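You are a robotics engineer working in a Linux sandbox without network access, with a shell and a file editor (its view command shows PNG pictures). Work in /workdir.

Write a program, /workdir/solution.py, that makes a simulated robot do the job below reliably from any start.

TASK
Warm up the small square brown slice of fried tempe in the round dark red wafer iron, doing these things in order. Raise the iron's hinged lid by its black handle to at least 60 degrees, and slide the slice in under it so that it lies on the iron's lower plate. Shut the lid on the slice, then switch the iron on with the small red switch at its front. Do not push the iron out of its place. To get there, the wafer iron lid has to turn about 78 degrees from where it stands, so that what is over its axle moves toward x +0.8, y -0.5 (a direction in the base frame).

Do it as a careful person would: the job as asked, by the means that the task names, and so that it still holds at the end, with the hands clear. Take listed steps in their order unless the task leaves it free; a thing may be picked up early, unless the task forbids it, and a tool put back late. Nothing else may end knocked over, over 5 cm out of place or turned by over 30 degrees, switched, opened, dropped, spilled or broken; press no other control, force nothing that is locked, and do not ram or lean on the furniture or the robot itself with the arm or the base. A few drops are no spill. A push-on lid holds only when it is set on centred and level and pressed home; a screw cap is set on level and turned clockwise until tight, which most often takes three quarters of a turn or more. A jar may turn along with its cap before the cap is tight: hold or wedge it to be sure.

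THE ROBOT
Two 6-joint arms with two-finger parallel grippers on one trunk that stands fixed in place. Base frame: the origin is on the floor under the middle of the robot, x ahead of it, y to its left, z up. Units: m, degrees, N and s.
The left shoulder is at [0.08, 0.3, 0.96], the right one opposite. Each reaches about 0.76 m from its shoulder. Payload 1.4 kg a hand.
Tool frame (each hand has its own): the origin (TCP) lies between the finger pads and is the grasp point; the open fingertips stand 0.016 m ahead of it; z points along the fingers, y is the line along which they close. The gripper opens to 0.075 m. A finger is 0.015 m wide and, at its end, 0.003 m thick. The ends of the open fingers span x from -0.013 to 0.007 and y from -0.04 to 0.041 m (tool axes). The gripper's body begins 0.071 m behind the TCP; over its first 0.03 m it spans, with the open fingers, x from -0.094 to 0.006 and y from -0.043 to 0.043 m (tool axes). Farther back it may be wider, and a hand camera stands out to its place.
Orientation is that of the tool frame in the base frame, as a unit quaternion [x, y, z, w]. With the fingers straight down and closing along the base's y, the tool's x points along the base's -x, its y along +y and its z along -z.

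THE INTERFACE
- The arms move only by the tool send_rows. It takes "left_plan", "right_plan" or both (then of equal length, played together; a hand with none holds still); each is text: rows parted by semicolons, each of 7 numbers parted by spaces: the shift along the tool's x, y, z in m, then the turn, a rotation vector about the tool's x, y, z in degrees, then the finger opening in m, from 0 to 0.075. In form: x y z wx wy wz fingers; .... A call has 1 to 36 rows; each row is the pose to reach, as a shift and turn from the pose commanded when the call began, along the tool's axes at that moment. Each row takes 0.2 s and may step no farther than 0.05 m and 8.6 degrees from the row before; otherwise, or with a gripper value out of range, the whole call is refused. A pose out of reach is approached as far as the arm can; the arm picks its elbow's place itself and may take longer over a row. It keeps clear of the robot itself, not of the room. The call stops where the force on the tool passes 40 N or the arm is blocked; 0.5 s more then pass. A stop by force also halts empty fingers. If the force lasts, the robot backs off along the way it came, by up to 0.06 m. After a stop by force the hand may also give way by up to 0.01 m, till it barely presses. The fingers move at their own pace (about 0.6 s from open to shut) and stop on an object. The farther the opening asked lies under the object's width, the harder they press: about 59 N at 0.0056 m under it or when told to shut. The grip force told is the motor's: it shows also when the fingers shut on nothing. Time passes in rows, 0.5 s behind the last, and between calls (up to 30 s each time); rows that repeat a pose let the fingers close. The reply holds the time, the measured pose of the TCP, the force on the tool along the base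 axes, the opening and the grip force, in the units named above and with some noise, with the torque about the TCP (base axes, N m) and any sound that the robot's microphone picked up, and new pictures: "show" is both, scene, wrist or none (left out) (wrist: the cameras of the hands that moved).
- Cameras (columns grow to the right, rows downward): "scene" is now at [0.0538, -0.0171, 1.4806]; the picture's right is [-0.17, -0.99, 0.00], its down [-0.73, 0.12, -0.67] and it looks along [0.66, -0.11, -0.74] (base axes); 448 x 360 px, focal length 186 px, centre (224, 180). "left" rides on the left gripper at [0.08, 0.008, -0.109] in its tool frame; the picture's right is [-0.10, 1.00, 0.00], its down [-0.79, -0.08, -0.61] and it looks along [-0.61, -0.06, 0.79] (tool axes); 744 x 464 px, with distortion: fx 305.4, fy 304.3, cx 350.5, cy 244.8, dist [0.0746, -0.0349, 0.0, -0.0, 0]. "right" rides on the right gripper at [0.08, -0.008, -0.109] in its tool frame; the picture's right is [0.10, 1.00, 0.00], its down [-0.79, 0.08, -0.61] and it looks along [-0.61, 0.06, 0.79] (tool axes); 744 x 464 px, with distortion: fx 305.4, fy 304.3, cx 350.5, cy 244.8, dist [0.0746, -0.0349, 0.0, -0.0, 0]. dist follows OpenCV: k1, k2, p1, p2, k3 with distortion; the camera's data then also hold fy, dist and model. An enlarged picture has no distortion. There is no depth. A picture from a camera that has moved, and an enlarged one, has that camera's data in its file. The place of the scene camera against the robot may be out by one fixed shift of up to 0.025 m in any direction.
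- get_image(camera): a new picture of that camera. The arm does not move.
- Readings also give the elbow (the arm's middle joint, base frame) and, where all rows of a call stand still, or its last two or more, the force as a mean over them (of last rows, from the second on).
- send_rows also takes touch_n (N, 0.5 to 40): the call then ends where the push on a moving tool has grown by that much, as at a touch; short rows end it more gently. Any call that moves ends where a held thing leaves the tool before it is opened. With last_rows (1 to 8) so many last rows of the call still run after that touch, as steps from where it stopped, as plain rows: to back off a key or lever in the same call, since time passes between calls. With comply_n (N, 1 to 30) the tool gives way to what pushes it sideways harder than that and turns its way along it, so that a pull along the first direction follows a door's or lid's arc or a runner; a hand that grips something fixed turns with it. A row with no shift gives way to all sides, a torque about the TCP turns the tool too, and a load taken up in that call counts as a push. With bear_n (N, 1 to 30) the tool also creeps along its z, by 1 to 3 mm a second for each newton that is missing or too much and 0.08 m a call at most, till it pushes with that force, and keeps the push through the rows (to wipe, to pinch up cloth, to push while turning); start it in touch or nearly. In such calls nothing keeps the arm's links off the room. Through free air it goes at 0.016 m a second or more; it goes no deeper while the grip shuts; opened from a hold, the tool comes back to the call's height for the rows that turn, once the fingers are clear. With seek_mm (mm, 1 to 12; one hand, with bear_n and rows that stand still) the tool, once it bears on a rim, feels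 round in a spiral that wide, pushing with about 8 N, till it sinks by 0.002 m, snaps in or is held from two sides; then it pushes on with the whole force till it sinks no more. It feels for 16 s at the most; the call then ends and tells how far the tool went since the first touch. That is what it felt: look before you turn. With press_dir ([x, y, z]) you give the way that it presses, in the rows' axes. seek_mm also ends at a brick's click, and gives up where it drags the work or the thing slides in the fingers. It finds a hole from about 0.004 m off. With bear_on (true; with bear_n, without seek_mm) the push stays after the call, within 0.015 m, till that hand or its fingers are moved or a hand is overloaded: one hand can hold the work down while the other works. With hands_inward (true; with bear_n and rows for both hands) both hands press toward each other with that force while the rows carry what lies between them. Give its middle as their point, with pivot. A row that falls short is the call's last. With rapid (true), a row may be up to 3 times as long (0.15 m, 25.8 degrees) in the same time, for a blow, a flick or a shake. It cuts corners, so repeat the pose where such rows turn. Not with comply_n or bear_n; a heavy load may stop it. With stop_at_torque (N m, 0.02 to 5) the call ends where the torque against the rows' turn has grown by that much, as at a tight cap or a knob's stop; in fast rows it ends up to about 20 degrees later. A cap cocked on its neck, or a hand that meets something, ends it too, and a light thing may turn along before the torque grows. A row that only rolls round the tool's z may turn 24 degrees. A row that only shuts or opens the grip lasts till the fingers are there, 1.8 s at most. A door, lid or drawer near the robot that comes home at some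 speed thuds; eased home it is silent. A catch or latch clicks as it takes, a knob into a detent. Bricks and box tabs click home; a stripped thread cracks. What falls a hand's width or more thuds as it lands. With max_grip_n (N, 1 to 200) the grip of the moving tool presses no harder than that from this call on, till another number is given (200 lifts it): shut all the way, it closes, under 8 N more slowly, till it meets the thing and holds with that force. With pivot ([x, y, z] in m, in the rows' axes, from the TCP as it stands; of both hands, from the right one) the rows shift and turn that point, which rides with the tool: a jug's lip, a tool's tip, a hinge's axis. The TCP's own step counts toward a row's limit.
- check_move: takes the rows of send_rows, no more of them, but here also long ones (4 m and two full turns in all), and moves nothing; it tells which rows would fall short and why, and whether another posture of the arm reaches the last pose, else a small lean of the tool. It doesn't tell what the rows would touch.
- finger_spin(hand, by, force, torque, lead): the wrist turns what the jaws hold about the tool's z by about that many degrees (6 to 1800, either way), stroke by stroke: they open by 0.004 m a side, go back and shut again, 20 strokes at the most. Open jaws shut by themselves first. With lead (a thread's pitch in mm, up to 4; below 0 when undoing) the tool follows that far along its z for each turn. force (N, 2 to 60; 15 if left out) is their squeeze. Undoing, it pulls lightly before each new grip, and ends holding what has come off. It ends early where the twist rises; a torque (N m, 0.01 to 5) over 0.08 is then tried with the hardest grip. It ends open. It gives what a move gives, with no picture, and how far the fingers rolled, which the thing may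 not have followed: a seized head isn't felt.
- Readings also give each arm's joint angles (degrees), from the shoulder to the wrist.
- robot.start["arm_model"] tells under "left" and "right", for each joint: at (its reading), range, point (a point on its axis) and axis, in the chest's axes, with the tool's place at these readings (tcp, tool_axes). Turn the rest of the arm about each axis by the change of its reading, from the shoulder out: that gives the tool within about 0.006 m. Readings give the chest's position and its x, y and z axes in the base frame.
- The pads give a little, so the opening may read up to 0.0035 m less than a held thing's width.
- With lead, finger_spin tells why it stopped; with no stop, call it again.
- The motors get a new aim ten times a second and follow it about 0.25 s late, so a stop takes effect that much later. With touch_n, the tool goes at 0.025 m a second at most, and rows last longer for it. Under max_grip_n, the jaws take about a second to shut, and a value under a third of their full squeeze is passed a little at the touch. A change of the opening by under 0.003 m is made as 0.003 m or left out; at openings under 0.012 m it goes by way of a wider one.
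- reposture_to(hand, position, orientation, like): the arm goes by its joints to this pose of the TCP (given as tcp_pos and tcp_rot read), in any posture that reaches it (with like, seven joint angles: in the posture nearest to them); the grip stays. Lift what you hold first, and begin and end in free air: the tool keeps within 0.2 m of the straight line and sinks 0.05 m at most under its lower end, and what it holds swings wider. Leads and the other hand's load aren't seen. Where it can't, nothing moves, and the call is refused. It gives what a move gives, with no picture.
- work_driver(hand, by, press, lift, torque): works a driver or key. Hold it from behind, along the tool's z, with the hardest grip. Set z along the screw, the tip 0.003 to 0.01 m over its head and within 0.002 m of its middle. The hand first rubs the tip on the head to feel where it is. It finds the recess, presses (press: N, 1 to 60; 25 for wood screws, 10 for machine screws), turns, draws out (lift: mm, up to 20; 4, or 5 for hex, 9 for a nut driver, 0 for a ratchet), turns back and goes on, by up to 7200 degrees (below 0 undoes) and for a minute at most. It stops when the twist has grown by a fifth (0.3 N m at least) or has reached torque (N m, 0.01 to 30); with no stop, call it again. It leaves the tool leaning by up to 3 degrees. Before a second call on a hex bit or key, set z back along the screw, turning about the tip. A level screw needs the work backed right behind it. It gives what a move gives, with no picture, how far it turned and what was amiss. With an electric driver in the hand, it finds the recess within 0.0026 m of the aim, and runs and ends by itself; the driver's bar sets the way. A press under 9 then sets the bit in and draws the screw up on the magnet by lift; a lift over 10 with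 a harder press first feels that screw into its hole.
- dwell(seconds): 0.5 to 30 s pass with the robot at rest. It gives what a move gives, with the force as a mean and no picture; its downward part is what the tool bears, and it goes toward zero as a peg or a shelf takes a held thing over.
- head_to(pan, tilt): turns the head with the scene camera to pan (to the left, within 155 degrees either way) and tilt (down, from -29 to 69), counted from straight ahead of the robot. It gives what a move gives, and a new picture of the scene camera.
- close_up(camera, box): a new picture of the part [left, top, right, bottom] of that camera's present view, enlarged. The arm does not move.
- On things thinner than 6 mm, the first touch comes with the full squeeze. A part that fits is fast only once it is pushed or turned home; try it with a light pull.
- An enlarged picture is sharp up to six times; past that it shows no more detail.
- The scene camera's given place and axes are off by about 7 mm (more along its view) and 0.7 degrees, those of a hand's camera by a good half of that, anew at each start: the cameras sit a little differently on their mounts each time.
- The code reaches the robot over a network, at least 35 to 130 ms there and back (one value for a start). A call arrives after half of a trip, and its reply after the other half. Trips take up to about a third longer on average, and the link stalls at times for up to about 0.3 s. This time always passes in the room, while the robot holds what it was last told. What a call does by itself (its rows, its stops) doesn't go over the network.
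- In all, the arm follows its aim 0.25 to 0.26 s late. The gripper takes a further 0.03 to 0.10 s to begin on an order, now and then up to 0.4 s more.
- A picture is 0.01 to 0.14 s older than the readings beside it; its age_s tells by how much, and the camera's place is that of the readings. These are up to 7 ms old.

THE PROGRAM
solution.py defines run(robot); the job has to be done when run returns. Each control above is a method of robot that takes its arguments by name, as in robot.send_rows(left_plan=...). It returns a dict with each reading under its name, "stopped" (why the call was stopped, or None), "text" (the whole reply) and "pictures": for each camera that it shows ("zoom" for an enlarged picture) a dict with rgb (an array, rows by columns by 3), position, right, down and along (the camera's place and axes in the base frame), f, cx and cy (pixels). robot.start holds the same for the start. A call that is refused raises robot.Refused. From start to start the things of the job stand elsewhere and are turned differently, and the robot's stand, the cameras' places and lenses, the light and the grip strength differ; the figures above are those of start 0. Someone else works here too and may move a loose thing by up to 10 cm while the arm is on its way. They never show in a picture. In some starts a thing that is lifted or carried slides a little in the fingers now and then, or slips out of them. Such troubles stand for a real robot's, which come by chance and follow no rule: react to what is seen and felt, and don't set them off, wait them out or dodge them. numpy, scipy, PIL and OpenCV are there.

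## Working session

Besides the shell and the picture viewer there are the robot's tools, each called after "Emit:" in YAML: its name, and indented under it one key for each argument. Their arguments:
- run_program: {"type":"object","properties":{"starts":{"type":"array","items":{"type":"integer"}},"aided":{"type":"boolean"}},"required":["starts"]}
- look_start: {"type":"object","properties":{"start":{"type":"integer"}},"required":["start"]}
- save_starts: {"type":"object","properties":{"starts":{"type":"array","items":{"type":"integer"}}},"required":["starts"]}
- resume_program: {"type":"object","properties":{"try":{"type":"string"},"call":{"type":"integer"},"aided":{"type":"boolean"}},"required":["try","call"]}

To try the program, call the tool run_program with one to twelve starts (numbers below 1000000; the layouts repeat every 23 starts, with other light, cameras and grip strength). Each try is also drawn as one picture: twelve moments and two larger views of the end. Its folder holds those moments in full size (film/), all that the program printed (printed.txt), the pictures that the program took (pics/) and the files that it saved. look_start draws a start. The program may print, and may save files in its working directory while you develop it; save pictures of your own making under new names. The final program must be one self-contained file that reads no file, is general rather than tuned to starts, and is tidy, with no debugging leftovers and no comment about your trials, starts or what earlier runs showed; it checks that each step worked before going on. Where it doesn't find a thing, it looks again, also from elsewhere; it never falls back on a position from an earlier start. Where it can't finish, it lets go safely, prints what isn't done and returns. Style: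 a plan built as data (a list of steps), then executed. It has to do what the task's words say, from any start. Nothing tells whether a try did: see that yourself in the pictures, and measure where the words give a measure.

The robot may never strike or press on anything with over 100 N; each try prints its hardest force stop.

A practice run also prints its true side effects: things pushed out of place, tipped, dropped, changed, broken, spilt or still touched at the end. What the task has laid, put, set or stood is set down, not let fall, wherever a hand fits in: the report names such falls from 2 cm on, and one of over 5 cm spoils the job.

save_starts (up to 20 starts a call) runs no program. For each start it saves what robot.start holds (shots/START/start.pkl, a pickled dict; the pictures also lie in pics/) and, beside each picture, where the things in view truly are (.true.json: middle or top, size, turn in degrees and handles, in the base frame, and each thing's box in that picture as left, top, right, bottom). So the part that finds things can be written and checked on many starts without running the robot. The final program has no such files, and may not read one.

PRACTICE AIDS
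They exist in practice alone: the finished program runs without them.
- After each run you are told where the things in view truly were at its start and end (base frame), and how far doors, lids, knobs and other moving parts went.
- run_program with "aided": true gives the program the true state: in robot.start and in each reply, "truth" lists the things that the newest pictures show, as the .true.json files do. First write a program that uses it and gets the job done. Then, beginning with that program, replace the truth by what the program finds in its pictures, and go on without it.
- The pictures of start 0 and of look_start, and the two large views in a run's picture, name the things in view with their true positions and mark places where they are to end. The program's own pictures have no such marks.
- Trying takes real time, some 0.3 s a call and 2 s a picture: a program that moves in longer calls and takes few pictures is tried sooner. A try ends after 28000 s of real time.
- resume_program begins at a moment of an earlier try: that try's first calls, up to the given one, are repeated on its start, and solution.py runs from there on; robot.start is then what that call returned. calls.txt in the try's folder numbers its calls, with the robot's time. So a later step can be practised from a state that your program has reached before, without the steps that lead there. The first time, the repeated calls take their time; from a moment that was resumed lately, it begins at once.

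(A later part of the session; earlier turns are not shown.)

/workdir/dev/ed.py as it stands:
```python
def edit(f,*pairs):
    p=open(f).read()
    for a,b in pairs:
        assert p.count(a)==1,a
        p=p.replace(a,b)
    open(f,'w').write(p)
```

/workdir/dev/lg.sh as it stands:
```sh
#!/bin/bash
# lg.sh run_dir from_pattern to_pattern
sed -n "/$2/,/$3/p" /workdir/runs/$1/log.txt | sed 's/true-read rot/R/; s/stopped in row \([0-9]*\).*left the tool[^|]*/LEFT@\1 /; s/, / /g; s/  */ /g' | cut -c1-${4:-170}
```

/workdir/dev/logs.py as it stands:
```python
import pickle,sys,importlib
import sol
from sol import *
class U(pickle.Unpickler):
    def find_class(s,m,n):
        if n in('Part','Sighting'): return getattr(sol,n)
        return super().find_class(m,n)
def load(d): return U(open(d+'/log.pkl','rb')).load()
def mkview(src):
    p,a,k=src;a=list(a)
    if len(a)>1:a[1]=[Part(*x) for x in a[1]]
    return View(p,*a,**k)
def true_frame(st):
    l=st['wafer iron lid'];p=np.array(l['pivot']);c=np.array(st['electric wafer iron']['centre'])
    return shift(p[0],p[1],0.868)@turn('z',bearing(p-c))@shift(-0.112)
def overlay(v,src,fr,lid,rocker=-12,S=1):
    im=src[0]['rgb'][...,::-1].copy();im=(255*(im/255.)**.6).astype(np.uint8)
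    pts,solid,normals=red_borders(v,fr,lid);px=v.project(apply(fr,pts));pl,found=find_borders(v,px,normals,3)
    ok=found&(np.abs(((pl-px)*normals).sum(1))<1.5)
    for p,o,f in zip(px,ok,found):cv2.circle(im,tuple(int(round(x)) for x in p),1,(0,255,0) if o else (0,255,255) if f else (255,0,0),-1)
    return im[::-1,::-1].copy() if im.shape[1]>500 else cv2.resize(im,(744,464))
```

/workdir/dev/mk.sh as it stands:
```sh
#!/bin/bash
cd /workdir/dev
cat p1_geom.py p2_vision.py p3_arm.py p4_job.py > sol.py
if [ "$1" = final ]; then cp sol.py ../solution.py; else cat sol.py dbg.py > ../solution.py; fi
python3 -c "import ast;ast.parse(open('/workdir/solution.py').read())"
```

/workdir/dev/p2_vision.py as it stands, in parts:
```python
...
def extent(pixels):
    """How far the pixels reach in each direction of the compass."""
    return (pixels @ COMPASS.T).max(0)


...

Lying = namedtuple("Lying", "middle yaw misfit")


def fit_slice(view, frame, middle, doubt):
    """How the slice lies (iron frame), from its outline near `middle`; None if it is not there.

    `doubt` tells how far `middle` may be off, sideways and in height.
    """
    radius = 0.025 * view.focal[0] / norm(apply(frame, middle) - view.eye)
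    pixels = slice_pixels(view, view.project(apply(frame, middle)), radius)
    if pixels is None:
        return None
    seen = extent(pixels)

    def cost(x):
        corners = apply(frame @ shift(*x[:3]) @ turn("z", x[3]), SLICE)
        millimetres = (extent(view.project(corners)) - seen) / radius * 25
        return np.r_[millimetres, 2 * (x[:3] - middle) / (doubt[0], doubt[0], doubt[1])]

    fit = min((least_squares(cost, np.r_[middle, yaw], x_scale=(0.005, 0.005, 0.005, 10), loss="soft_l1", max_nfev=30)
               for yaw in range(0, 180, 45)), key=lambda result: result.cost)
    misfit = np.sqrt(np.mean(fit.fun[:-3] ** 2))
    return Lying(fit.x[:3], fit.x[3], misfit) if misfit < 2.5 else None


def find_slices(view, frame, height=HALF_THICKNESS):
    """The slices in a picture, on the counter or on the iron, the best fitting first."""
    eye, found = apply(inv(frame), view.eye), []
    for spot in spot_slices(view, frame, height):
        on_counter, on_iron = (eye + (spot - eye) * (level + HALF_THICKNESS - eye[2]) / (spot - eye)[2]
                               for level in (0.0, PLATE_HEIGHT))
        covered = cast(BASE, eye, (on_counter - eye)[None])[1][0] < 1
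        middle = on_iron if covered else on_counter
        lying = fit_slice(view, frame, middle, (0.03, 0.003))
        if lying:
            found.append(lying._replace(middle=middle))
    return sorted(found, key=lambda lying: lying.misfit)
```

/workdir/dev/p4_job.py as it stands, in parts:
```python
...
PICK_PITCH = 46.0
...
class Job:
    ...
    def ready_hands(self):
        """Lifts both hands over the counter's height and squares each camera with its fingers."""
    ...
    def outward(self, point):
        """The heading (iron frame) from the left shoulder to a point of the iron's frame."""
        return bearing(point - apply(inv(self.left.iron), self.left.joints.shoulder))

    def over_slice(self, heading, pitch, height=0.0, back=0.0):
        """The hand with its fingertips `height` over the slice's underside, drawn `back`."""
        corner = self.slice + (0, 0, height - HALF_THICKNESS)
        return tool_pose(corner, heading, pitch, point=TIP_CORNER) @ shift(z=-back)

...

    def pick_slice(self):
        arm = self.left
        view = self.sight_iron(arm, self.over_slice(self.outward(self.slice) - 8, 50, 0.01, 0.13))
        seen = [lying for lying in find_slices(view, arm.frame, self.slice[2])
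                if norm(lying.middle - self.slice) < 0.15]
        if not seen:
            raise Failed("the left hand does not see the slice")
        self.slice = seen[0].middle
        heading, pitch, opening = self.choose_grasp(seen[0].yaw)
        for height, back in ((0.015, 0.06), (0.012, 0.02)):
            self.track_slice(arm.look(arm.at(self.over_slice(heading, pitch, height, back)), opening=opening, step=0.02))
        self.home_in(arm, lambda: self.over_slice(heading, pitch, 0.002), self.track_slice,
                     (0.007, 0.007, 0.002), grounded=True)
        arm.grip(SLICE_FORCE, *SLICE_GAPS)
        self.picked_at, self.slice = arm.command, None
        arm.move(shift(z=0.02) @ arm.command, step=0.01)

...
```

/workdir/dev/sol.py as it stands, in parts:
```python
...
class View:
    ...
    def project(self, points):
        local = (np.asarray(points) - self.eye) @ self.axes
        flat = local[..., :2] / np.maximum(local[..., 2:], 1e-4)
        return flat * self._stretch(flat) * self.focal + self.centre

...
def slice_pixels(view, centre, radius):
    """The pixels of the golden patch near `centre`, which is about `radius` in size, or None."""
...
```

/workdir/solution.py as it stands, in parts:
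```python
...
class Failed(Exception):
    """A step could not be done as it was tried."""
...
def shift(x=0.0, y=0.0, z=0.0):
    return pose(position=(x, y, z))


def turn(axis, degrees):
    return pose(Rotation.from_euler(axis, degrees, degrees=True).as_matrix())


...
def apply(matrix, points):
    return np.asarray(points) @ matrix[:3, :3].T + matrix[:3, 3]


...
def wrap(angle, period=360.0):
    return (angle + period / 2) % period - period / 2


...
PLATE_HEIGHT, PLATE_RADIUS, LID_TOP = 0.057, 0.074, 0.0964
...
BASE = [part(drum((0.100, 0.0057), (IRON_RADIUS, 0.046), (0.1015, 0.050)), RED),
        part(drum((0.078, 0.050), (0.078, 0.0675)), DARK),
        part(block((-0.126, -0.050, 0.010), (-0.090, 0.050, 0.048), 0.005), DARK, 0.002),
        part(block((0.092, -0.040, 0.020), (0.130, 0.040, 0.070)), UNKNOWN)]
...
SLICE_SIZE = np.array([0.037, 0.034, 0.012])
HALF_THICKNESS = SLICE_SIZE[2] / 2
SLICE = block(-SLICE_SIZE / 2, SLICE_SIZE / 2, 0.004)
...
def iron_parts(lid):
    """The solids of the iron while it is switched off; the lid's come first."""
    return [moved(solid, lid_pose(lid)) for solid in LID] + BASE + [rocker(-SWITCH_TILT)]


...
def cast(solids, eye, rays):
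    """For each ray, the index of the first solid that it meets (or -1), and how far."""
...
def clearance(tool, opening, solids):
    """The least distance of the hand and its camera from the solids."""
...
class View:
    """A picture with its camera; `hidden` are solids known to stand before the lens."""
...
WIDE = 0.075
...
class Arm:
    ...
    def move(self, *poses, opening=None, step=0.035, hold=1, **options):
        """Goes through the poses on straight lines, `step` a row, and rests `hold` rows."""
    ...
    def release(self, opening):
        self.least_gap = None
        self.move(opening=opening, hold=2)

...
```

```bash
cd /workdir/dev; python3 - <<'E'
from ed import edit
edit('p2_vision.py',
('Lying = namedtuple("Lying", "middle yaw misfit")','Lying = namedtuple("Lying", "middle yaw misfit on_edge")'),
('def fit_slice(view, frame, middle, doubt):','def fit_slice(view, frame, middle, doubt, on_edge=False):'),
('''    seen = extent(pixels)

    def cost(x):
        corners = apply(frame @ shift(*x[:3]) @ turn("z", x[3]), SLICE)
''','''    seen, shape = extent(pixels), apply(turn("x", 90 * on_edge), SLICE)

    def cost(x):
        corners = apply(frame @ shift(*x[:3]) @ turn("z", x[3]), shape)
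'''),
('fit.x[3], misfit) if','fit.x[3], misfit, on_edge) if'),
('''    """The slices in a picture, on the counter or on the iron, the best fitting first."""''','''    """The slices in a picture, on the counter (flat or on edge) or on the iron, the likeliest first."""'''),
('''        on_counter, on_iron = (eye + (spot - eye) * (level + HALF_THICKNESS - eye[2]) / (spot - eye)[2]
                               for level in (0.0, PLATE_HEIGHT))
        covered = cast(BASE, eye, (on_counter - eye)[None])[1][0] < 1
        middle = on_iron if covered else on_counter
        lying = fit_slice(view, frame, middle, (0.03, 0.003))
        if lying:
            found.append(lying._replace(middle=middle))
    return sorted(found, key=lambda lying: lying.misfit)
''','''        flat, standing, on_iron = (eye + (spot - eye) * (level - eye[2]) / (spot - eye)[2]
                                   for level in (HALF_THICKNESS, SLICE_SIZE[1] / 2, PLATE_HEIGHT + HALF_THICKNESS))
        covered = cast(BASE, eye, (flat - eye)[None])[1][0] < 1
        for middle, on_edge in [(on_iron, False)] if covered else [(flat, False), (standing, True)]:
            lying = fit_slice(view, frame, middle, (0.03, 0.003), on_edge)
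            if lying:
                found.append(lying._replace(middle=middle))
    return sorted(found, key=lambda lying: lying.misfit + 0.8 * lying.on_edge)
'''))
edit('p4_job.py',
('''    def pick_slice(self):
''','''    def tip_slice_flat(self, yaw):
        """Strokes over a slice that stands on its edge, so that it falls flat, away from the robot."""
        arm, heading = self.left, self.outward(self.slice)
        across = turn("z", heading + wrap(yaw + 90 - heading, 180))[:3, 0]
        stroke = [shift(*way * across) @ self.over_slice(heading, PICK_PITCH, height)
                  for way, height in ((-0.035, 0.06), (-0.035, 0.016), (0.02, 0.016), (0.02, 0.08))]
        if min(clearance(hand, 0.0, iron_parts(self.lid)) for hand in stroke) < 0:
            raise Failed("the slice stands on its edge against the iron")
        arm.move(*map(arm.at, stroke), opening=0.0, step=0.012, max_grip_n=20)
        arm.release(WIDE)

    def pick_slice(self):
'''),
('''        self.slice = seen[0].middle
''','''        self.slice = seen[0].middle
        if seen[0].on_edge:
            self.tip_slice_flat(seen[0].yaw)
            raise Failed("the slice stood on its edge and has to be found anew")
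'''))
E
./mk.sh; grep -n "" ../runs/019_start120/calls.txt | sed -n 42,50p | cut -c1-120
cat >> ../solution.py <<'E'

def _ready_left(job):
    r = job.right; job.right = job.left
    try: job.ready_hands()
    finally: job.right = r
PLAN = [PLAN[0], PLAN[1], PLAN[2]._replace(action=_ready_left), PLAN[4], PLAN[5]]
E
```

```text
42:42 67.9 s send_rows
43:43 69.4 s send_rows
44:44 72.4 s send_rows
45:45 72.5 s close_up
46:46 73.9 s head_to
47:47 74.0 s close_up
48:48 74.2 s close_up
49:49 74.4 s close_up
50:50 75.9 s head_to
```

Emit:
resume_program:
  try: "019_start120"
  call: 44
  aided: true

```text
start 120: the program ran to its end; ended at 72 s after 0 calls; force stops 0; side effects: fried tempe tipped; fried tempe was dropped, not set down; fried tempe slice was let fall 8 cm into its place; picture: runs/020_start120/film.png
truly, at the start (base frame, m): wafer iron lid middle [0.558, -0.094, 0.952], turned to -0.0 degrees (shut 0.0, open 100.0); fried tempe slice middle [0.501, 0.111, 0.874], turned -88.0 degrees; wafer iron switch middle [0.452, -0.02, 0.897], turned to -12.0 degrees (shut -12.0, open 12.0); batter jug middle [0.553, -0.385, 0.918], turned -146.0 degrees; sauce bowl middle [0.505, 0.412, 0.897], turned -86.0 degrees; electric wafer iron middle [0.563, -0.096, 0.901], turned -116.0 degrees; enamel milk cup middle [0.477, 0.532, 0.906], turned -86.0 degrees; utensil top drawer middle [0.657, -0.574, 0.678], slid to 0.0 (shut 0.0, open 0.384)
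truly, at the end (base frame, m): wafer iron lid middle [0.646, -0.136, 1.056], turned to 76.5 degrees (shut 0.0, open 100.0); fried tempe slice middle [0.465, 0.049, 0.885], turned -47.0 degrees; wafer iron top [0.561, -0.095, 0.925], turned -116.0 degrees; wafer iron switch middle [0.452, -0.019, 0.897], turned to -12.0 degrees (shut -12.0, open 12.0); sauce bowl middle [0.505, 0.412, 0.897], turned -86.0 degrees; electric wafer iron middle [0.562, -0.096, 0.901], turned -116.0 degrees; enamel milk cup middle [0.477, 0.532, 0.906], turned -86.0 degrees; batter jug middle [0.553, -0.385, 0.918], turned -146.0 degrees; peanut mill crank middle [0.763, 0.169, 0.989], turned to 0.0 degrees (shut 0.0, open 360.0); electric wafer iron plug middle [1.02, -0.293, 1.108], turned -86.0 degrees
truly, parts that move: wafer iron lid turns from 0 (shut) to 100 (open) degrees: -0 at the start, -0 to 76.5 on the way, 76.5 at the end; wafer iron switch turns from -12 (shut) to 12 (open) degrees: -12 at the start, -12 to -12 on the way, -12 at the end; utensil top drawer slides from 0 (shut) to 384 (open) mm: 0 at the start, 0 to 0 on the way, 0 at the end; peanut mill crank turns from 0 (shut) to 360 (open) degrees: 0 at the start, 0 to 0 on the way, 0 at the end
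Traceback (most recent call last):
  File "solution.py", line 1244, in run
    try: _run(_Spy(robot))
         ~~~~^^^^^^^^^^^^^
  File "solution.py", line 1159, in run
    job = Job(robot)
  File "solution.py", line 764, in __init__
    self.scene = View(robot.start["pictures"]["scene"])
                      ~~~~~~~~~~~~~~~~~~~~~~~^^^^^^^^^
KeyError: 'scene'
```

```bash
cd /workdir/dev; python3 - <<'E'
from ed import edit
edit('p4_job.py',('''        self.scene = View(robot.start["pictures"]["scene"])
''','''        self.scene = None       # the head's present view
'''))
E
./mk.sh
cat > res.py <<'E'

def _ready_left(job):
    r = job.right; job.right = job.left
    try: job.ready_hands()
    finally: job.right = r
PLAN = [PLAN[0], PLAN[1], PLAN[2]._replace(action=_ready_left), PLAN[4]]
E
cat res.py >> ../solution.py
```

```text
(no output)
```

Emit:
resume_program:
  try: "019_start120"
  call: 44
  aided: true

```text
start 120: the program ran to its end; ended at 178 s after 77 calls; force stops 0; side effects: fried tempe tipped; picture: runs/021_start120/film.png
truly, at the start (base frame, m): wafer iron lid middle [0.558, -0.094, 0.952], turned to -0.0 degrees (shut 0.0, open 100.0); fried tempe slice middle [0.501, 0.111, 0.874], turned -88.0 degrees; wafer iron switch middle [0.452, -0.02, 0.897], turned to -12.0 degrees (shut -12.0, open 12.0); batter jug middle [0.553, -0.385, 0.918], turned -146.0 degrees; sauce bowl middle [0.505, 0.412, 0.897], turned -86.0 degrees; electric wafer iron middle [0.563, -0.096, 0.901], turned -116.0 degrees; enamel milk cup middle [0.477, 0.532, 0.906], turned -86.0 degrees; utensil top drawer middle [0.657, -0.574, 0.678], slid to 0.0 (shut 0.0, open 0.384)
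truly, at the end (base frame, m): wafer iron lid middle [0.646, -0.136, 1.056], turned to 76.5 degrees (shut 0.0, open 100.0); fried tempe slice middle [0.559, -0.094, 0.931], turned -39.0 degrees; wafer iron top [0.561, -0.095, 0.925], turned -116.0 degrees; wafer iron switch middle [0.452, -0.019, 0.897], turned to -12.0 degrees (shut -12.0, open 12.0); sauce bowl middle [0.505, 0.412, 0.897], turned -86.0 degrees; electric wafer iron middle [0.562, -0.096, 0.901], turned -116.0 degrees; enamel milk cup middle [0.477, 0.532, 0.906], turned -86.0 degrees; electric wafer iron cord middle [0.839, -0.246, 0.963]; batter jug middle [0.553, -0.385, 0.918], turned -146.0 degrees; peanut mill crank middle [0.763, 0.169, 0.989], turned to 0.0 degrees (shut 0.0, open 360.0); electric wafer iron plug middle [1.02, -0.293, 1.108], turned -86.0 degrees
truly, parts that move: wafer iron lid turns from 0 (shut) to 100 (open) degrees: -0 at the start, -0 to 76.5 on the way, 76.5 at the end; wafer iron switch turns from -12 (shut) to 12 (open) degrees: -12 at the start, -12 to -12 on the way, -12 at the end; utensil top drawer slides from 0 (shut) to 384 (open) mm: 0 at the start, 0 to 0 on the way, 0 at the end; peanut mill crank turns from 0 (shut) to 360 (open) degrees: 0 at the start, 0 to 0 on the way, 0 at the end
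  the left hand does not see the slice
  the slice stands on its edge against the iron
  the slice stood on its edge and has to be found anew
  the slice is no longer where it was
```

```bash
cd /workdir/dev; ./mk.sh; ./lg.sh 021_start120 "Done: get" "ZZZ" 260 | sed 's/ F \[.*|lid/ /; s/ sw -12.0//; s/array(//; s/np.float64//g' | awk '/iron@/{if($1==p)next;p=$1}{print}' | sed 's/ R \[.*//' | grep -v "None $" | cut -c1-130 | head -75
```

```text
!! Done: get the hands ready.
 slice@12 [-149.8 87. 17. ] -> ([-149.8 86.6 17.3]) -21 0.42 1.0) err [-0.7 -2.2 0.3] yaw 0
< find_slice 
#13 t90.9 l n9 [0.4038 0.1247 1.0245]  76.5 sl [0.465 0.049 0.885]
 iron@14 share 0.89 n 322 lid 74.2 tcp [-239.5 131.5 151.4] moved [ 0.6 25.3 14.7]
!! the left hand does not see the slice
#15 t93.2 l n3 [0.4038 0.1247 1.0245]  76.5 sl [0.465 0.049 0.885]
#16 t94.6 l n4 [0.3672 0.1484 1.0728]  76.5 sl [0.465 0.049 0.885]
#17 t96.8 l n8 [0.359 0.3001 1.0598]  76.5 sl [0.465 0.049 0.885]
 iron@18 share 0.94 n 564 lid 75.4 tcp [-1.5 -0.5 1.8] moved [-1.5 -0.5 1.8]
 slice@20 [-150.9 86.9 17. ] -> ([-150.8 86.2 17.7]) -21 0.51 1.0) err [-1.7 -2.5 0.7] yaw 1
< find_slice 
#21 t100.8 l n8 [0.3942 0.1075 1.0081]  76.5 sl [0.465 0.049 0.885]
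 iron@22 share 0.87 n 302 lid 75.3 tcp [-241.2 113.2 134.3] moved [ 1.4 2.1 -2.2]
 slice@22 [-125.6 79.7 17. ] -> ([-150.6 87.6 17. ]) 159 0.44 1.0) err [-1.5 -1.1 -0. ] yaw 0
!! the slice stands on its edge against the iron
#23 t103.0 l n3 [0.3942 0.1075 1.0081]  76.5 sl [0.465 0.049 0.885]
#24 t104.5 l n4 [0.3614 0.1334 1.0547]  76.5 sl [0.465 0.049 0.885]
#25 t106.7 l n8 [0.3578 0.3014 1.0598]  76.5 sl [0.465 0.049 0.885]
 iron@26 share 0.92 n 556 lid 75.4 tcp [-0.3 -0.1 0.4] moved [-0.3 -0.1 0.4]
 slice@28 [-150.9 87.4 17. ] -> ([-150.8 86.3 17.8]) -21 0.49 1.0) err [-1.7 -2.4 0.8] yaw 0
< find_slice 
#29 t110.6 l n8 [0.3939 0.1052 1.0093]  76.5 sl [0.465 0.049 0.885]
 iron@30 share 0.81 n 286 lid 75.4 tcp [-240.6 111.1 134.8] moved [ 0.2 0.3 -1.2]
 slice@30 [-136.3 83.2 17. ] -> ([-148.1 87.2 15.1]) -22 0.46 1.0) err [ 1. -1.6 -1.9] yaw -1
#31 t117.5 l n26 [0.4815 0.0525 0.9708]  76.5 sl [0.481 0.064 0.874]
#32 t119.2 l n3 [0.4816 0.0524 0.9737]  76.5 sl [0.481 0.064 0.874]
< tip_slice_flat 
!! the slice stood on its edge and has to be found anew
#33 t120.4 l n3 [0.4816 0.0524 0.9737]  76.5 sl [0.481 0.064 0.874]
#34 t121.8 l n4 [0.4442 0.0765 1.0288]  76.5 sl [0.481 0.064 0.874]
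#35 t124.3 l n9 [0.3619 0.3019 1.0609]  76.5 sl [0.481 0.064 0.874]
 iron@36 share 0.93 n 558 lid 75.4 tcp [-0. -0. 0.] moved [-0. -0. 0.]
 slice@38 [-143.3 104.8 6. ] -> ([-142.1 106.7 5.3]) -20 0.55 0.0) err [-1. -2.5 -0.7] yaw 0
< find_slice 
#39 t128.2 l n8 [0.4043 0.116 0.9993]  76.5 sl [0.481 0.064 0.874]
 iron@40 share 0.82 n 276 lid 74.6 tcp [-236. 124.8 125.5] moved [-0.1 -0.7 0.4]
 slice@40 [-140.4 106.5 6. ] -> ([-137.3 105.5 2.6]) 159 0.6 0.0) err [ 3.9 -3.6 -3.4] yaw -0
 slice@40 [-157.1 110.3 17. ] -> ([-110.5 99.8 -16.9]) 75 1.12 1.0) err [ 30.7 -9.4 -22.9] yaw -84
< choose_grasp ((-18.812260831155058) (46.0) 0.065)
#41 t131.1 l n6 [0.4458 0.0932 0.9527]  76.5 sl [0.481 0.064 0.874]
 slice@42 [-140.4 106.5 6. ] -> ([-138.5 106.7 3.8]) -20 0.62 0.0) err [ 2.7 -2.5 -2.2] yaw 1
#43 t132.9 l n5 [0.4637 0.0751 0.9139]  76.5 sl [0.481 0.064 0.874]
 slice@44 [-138.5 106.7 3.8] -> ([-140.4 104.1 4.3]) -20 0.44 0.0) err [ 0.7 -5.1 -1.7] yaw 1
#45 t135.1 l n7 [0.476 0.0633 0.889]  76.5 sl [0.481 0.064 0.874]
!! the slice is no longer where it was
#47 t136.7 l n3 [0.4759 0.0632 0.8891]  76.5 sl [0.481 0.064 0.874]
#48 t138.2 l n4 [0.4456 0.092 0.936]  76.5 sl [0.481 0.064 0.874]
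#49 t140.8 l n10 [0.3609 0.2983 1.0609]  76.5 sl [0.481 0.064 0.874]
 iron@50 share 0.92 n 553 lid 75.4 tcp [ 0. -0. 0.] moved [ 0. -0. 0.]
 slice@52 [-143.3 104.8 6. ] -> ([-142.1 106.7 5.3]) -20 0.52 0.0) err [-0.9 -2.5 -0.7] yaw 0
< find_slice 
#53 t144.8 l n8 [0.4054 0.118 0.9989]  76.5 sl [0.481 0.064 0.874]
 iron@54 share 0.86 n 289 lid 74.5 tcp [-235.7 127.7 125.4] moved [0.1 0.6 0.3]
 slice@54 [-140. 106.8 6. ] -> ([-136.5 105.8 2.2]) -21 0.66 0.0) err [ 4.7 -3.4 -3.8] yaw -1
 slice@54 [-156.7 110.7 17. ] -> ([-107.9 99.4 -18.3]) 75 1.18 1.0) err [ 33.3 -9.8 -24.3] yaw -85
< choose_grasp ((-18.855760903627147) (46.0) 0.065)
#55 t147.7 l n6 [0.4444 0.0918 0.9523]  76.5 sl [0.481 0.064 0.874]
 slice@56 [-140. 106.8 6. ] -> ([-138.5 107.1 3.9]) 161 0.58 0.0) err [ 2.7 -2.1 -2.1] yaw 1
#57 t149.5 l n5 [0.4623 0.0765 0.912]  76.5 sl [0.481 0.064 0.874]
 slice@58 [-138.5 107.1 3.9] -> ([-140.5 104.4 4.5]) -19 0.49 0.0) err [ 0.7 -4.7 -1.5] yaw 1
#59 t151.7 l n7 [0.4765 0.0618 0.8922]  76.5 sl [0.481 0.064 0.874]
 slice@60 [-140.5 104.4 4.5] -> ([-144.1 105.5 4.9]) -19 2.18 0.0) err [-2.9 -3.7 -1.1] yaw 2
#61 t153.3 l n4 [0.4777 0.0614 0.8907]  76.5 sl [0.481 0.064 0.874]
 slice@62 [-144.1 105.5 4.9] -> ([-143.7 105.1 4.9]) 161 2.29 0.0) err [-2.5 -4.1 -1.1] yaw 2
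< home_in 
#63 t157.1 l n3 [0.4778 0.0607 0.8904]  76.5 sl [0.481 0.064 0.874]
#64 t158.3 l n3 [0.4778 0.0607 0.8904]  76.5 sl [0.481 0.064 0.874]
#65 t159.8 l n4 [0.4764 0.0617 0.8969]  76.5 sl [0.479 0.065 0.88]
< pick_slice 
#66 t161.2 l n4 [0.475 0.0626 0.9749]  76.5 sl [0.478 0.066 0.957]
#67 t162.7 l n4 [0.4785 0.0545 0.9789]  76.5 sl [0.482 0.058 0.961]
 iron@68 share 0.69 n 164 lid 75.1 tcp [-142.3 103.1 106.6] moved [-0.3 1.4 1.8]
#69 t166.0 l n10 [0.5384 -0.0808 0.982]  76.5 sl [0.544 -0.077 0.963]
 iron@70 share 0.84 n 122 lid 74.6 tcp [-27.7 10.2 103. ] moved [ 1.3 1.8 -4.7]
```

```bash
cd /workdir/dev; cat > t7.py <<'E'
from logs import *
ims=[]
for spec in sys.argv[1:]:
    d,ns=spec.split(':');L,F=load('/workdir/runs/'+d)
    for N in map(int,ns.split(',')):
        c=[f for f in F if f[1]==N and f[0]=='fit_slice'] or [f for f in F if f[1]==N]
        name,n,src,a,k,r,st=c[0];v=mkview(src);im=src[0]['rgb'][...,::-1].copy()
        if name=='fit_slice':
            frame,middle=a[:2];radius=0.025*v.focal[0]/norm(apply(frame,middle)-v.eye);c=v.project(apply(frame,middle))
            px=slice_pixels(v,c,radius)
            if px is not None:
                m=np.zeros(im.shape[:2],np.uint8);m[px[:,1],px[:,0]]=1
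                cv2.drawContours(im,cv2.findContours(m,cv2.RETR_EXTERNAL,cv2.CHAIN_APPROX_NONE)[0],-1,(0,255,0),1)
        ims.append(cv2.resize(im[::-1,::-1],(558,348)))
while len(ims)%2: ims.append(ims[0]*0)
cv2.imwrite('/workdir/viz/a.png',np.vstack([np.hstack(ims[i:i+2]) for i in range(0,len(ims),2)]))
E
python3 t7.py 021_start120:14,46,60 019_start121:59
```

```text
(no output)
```

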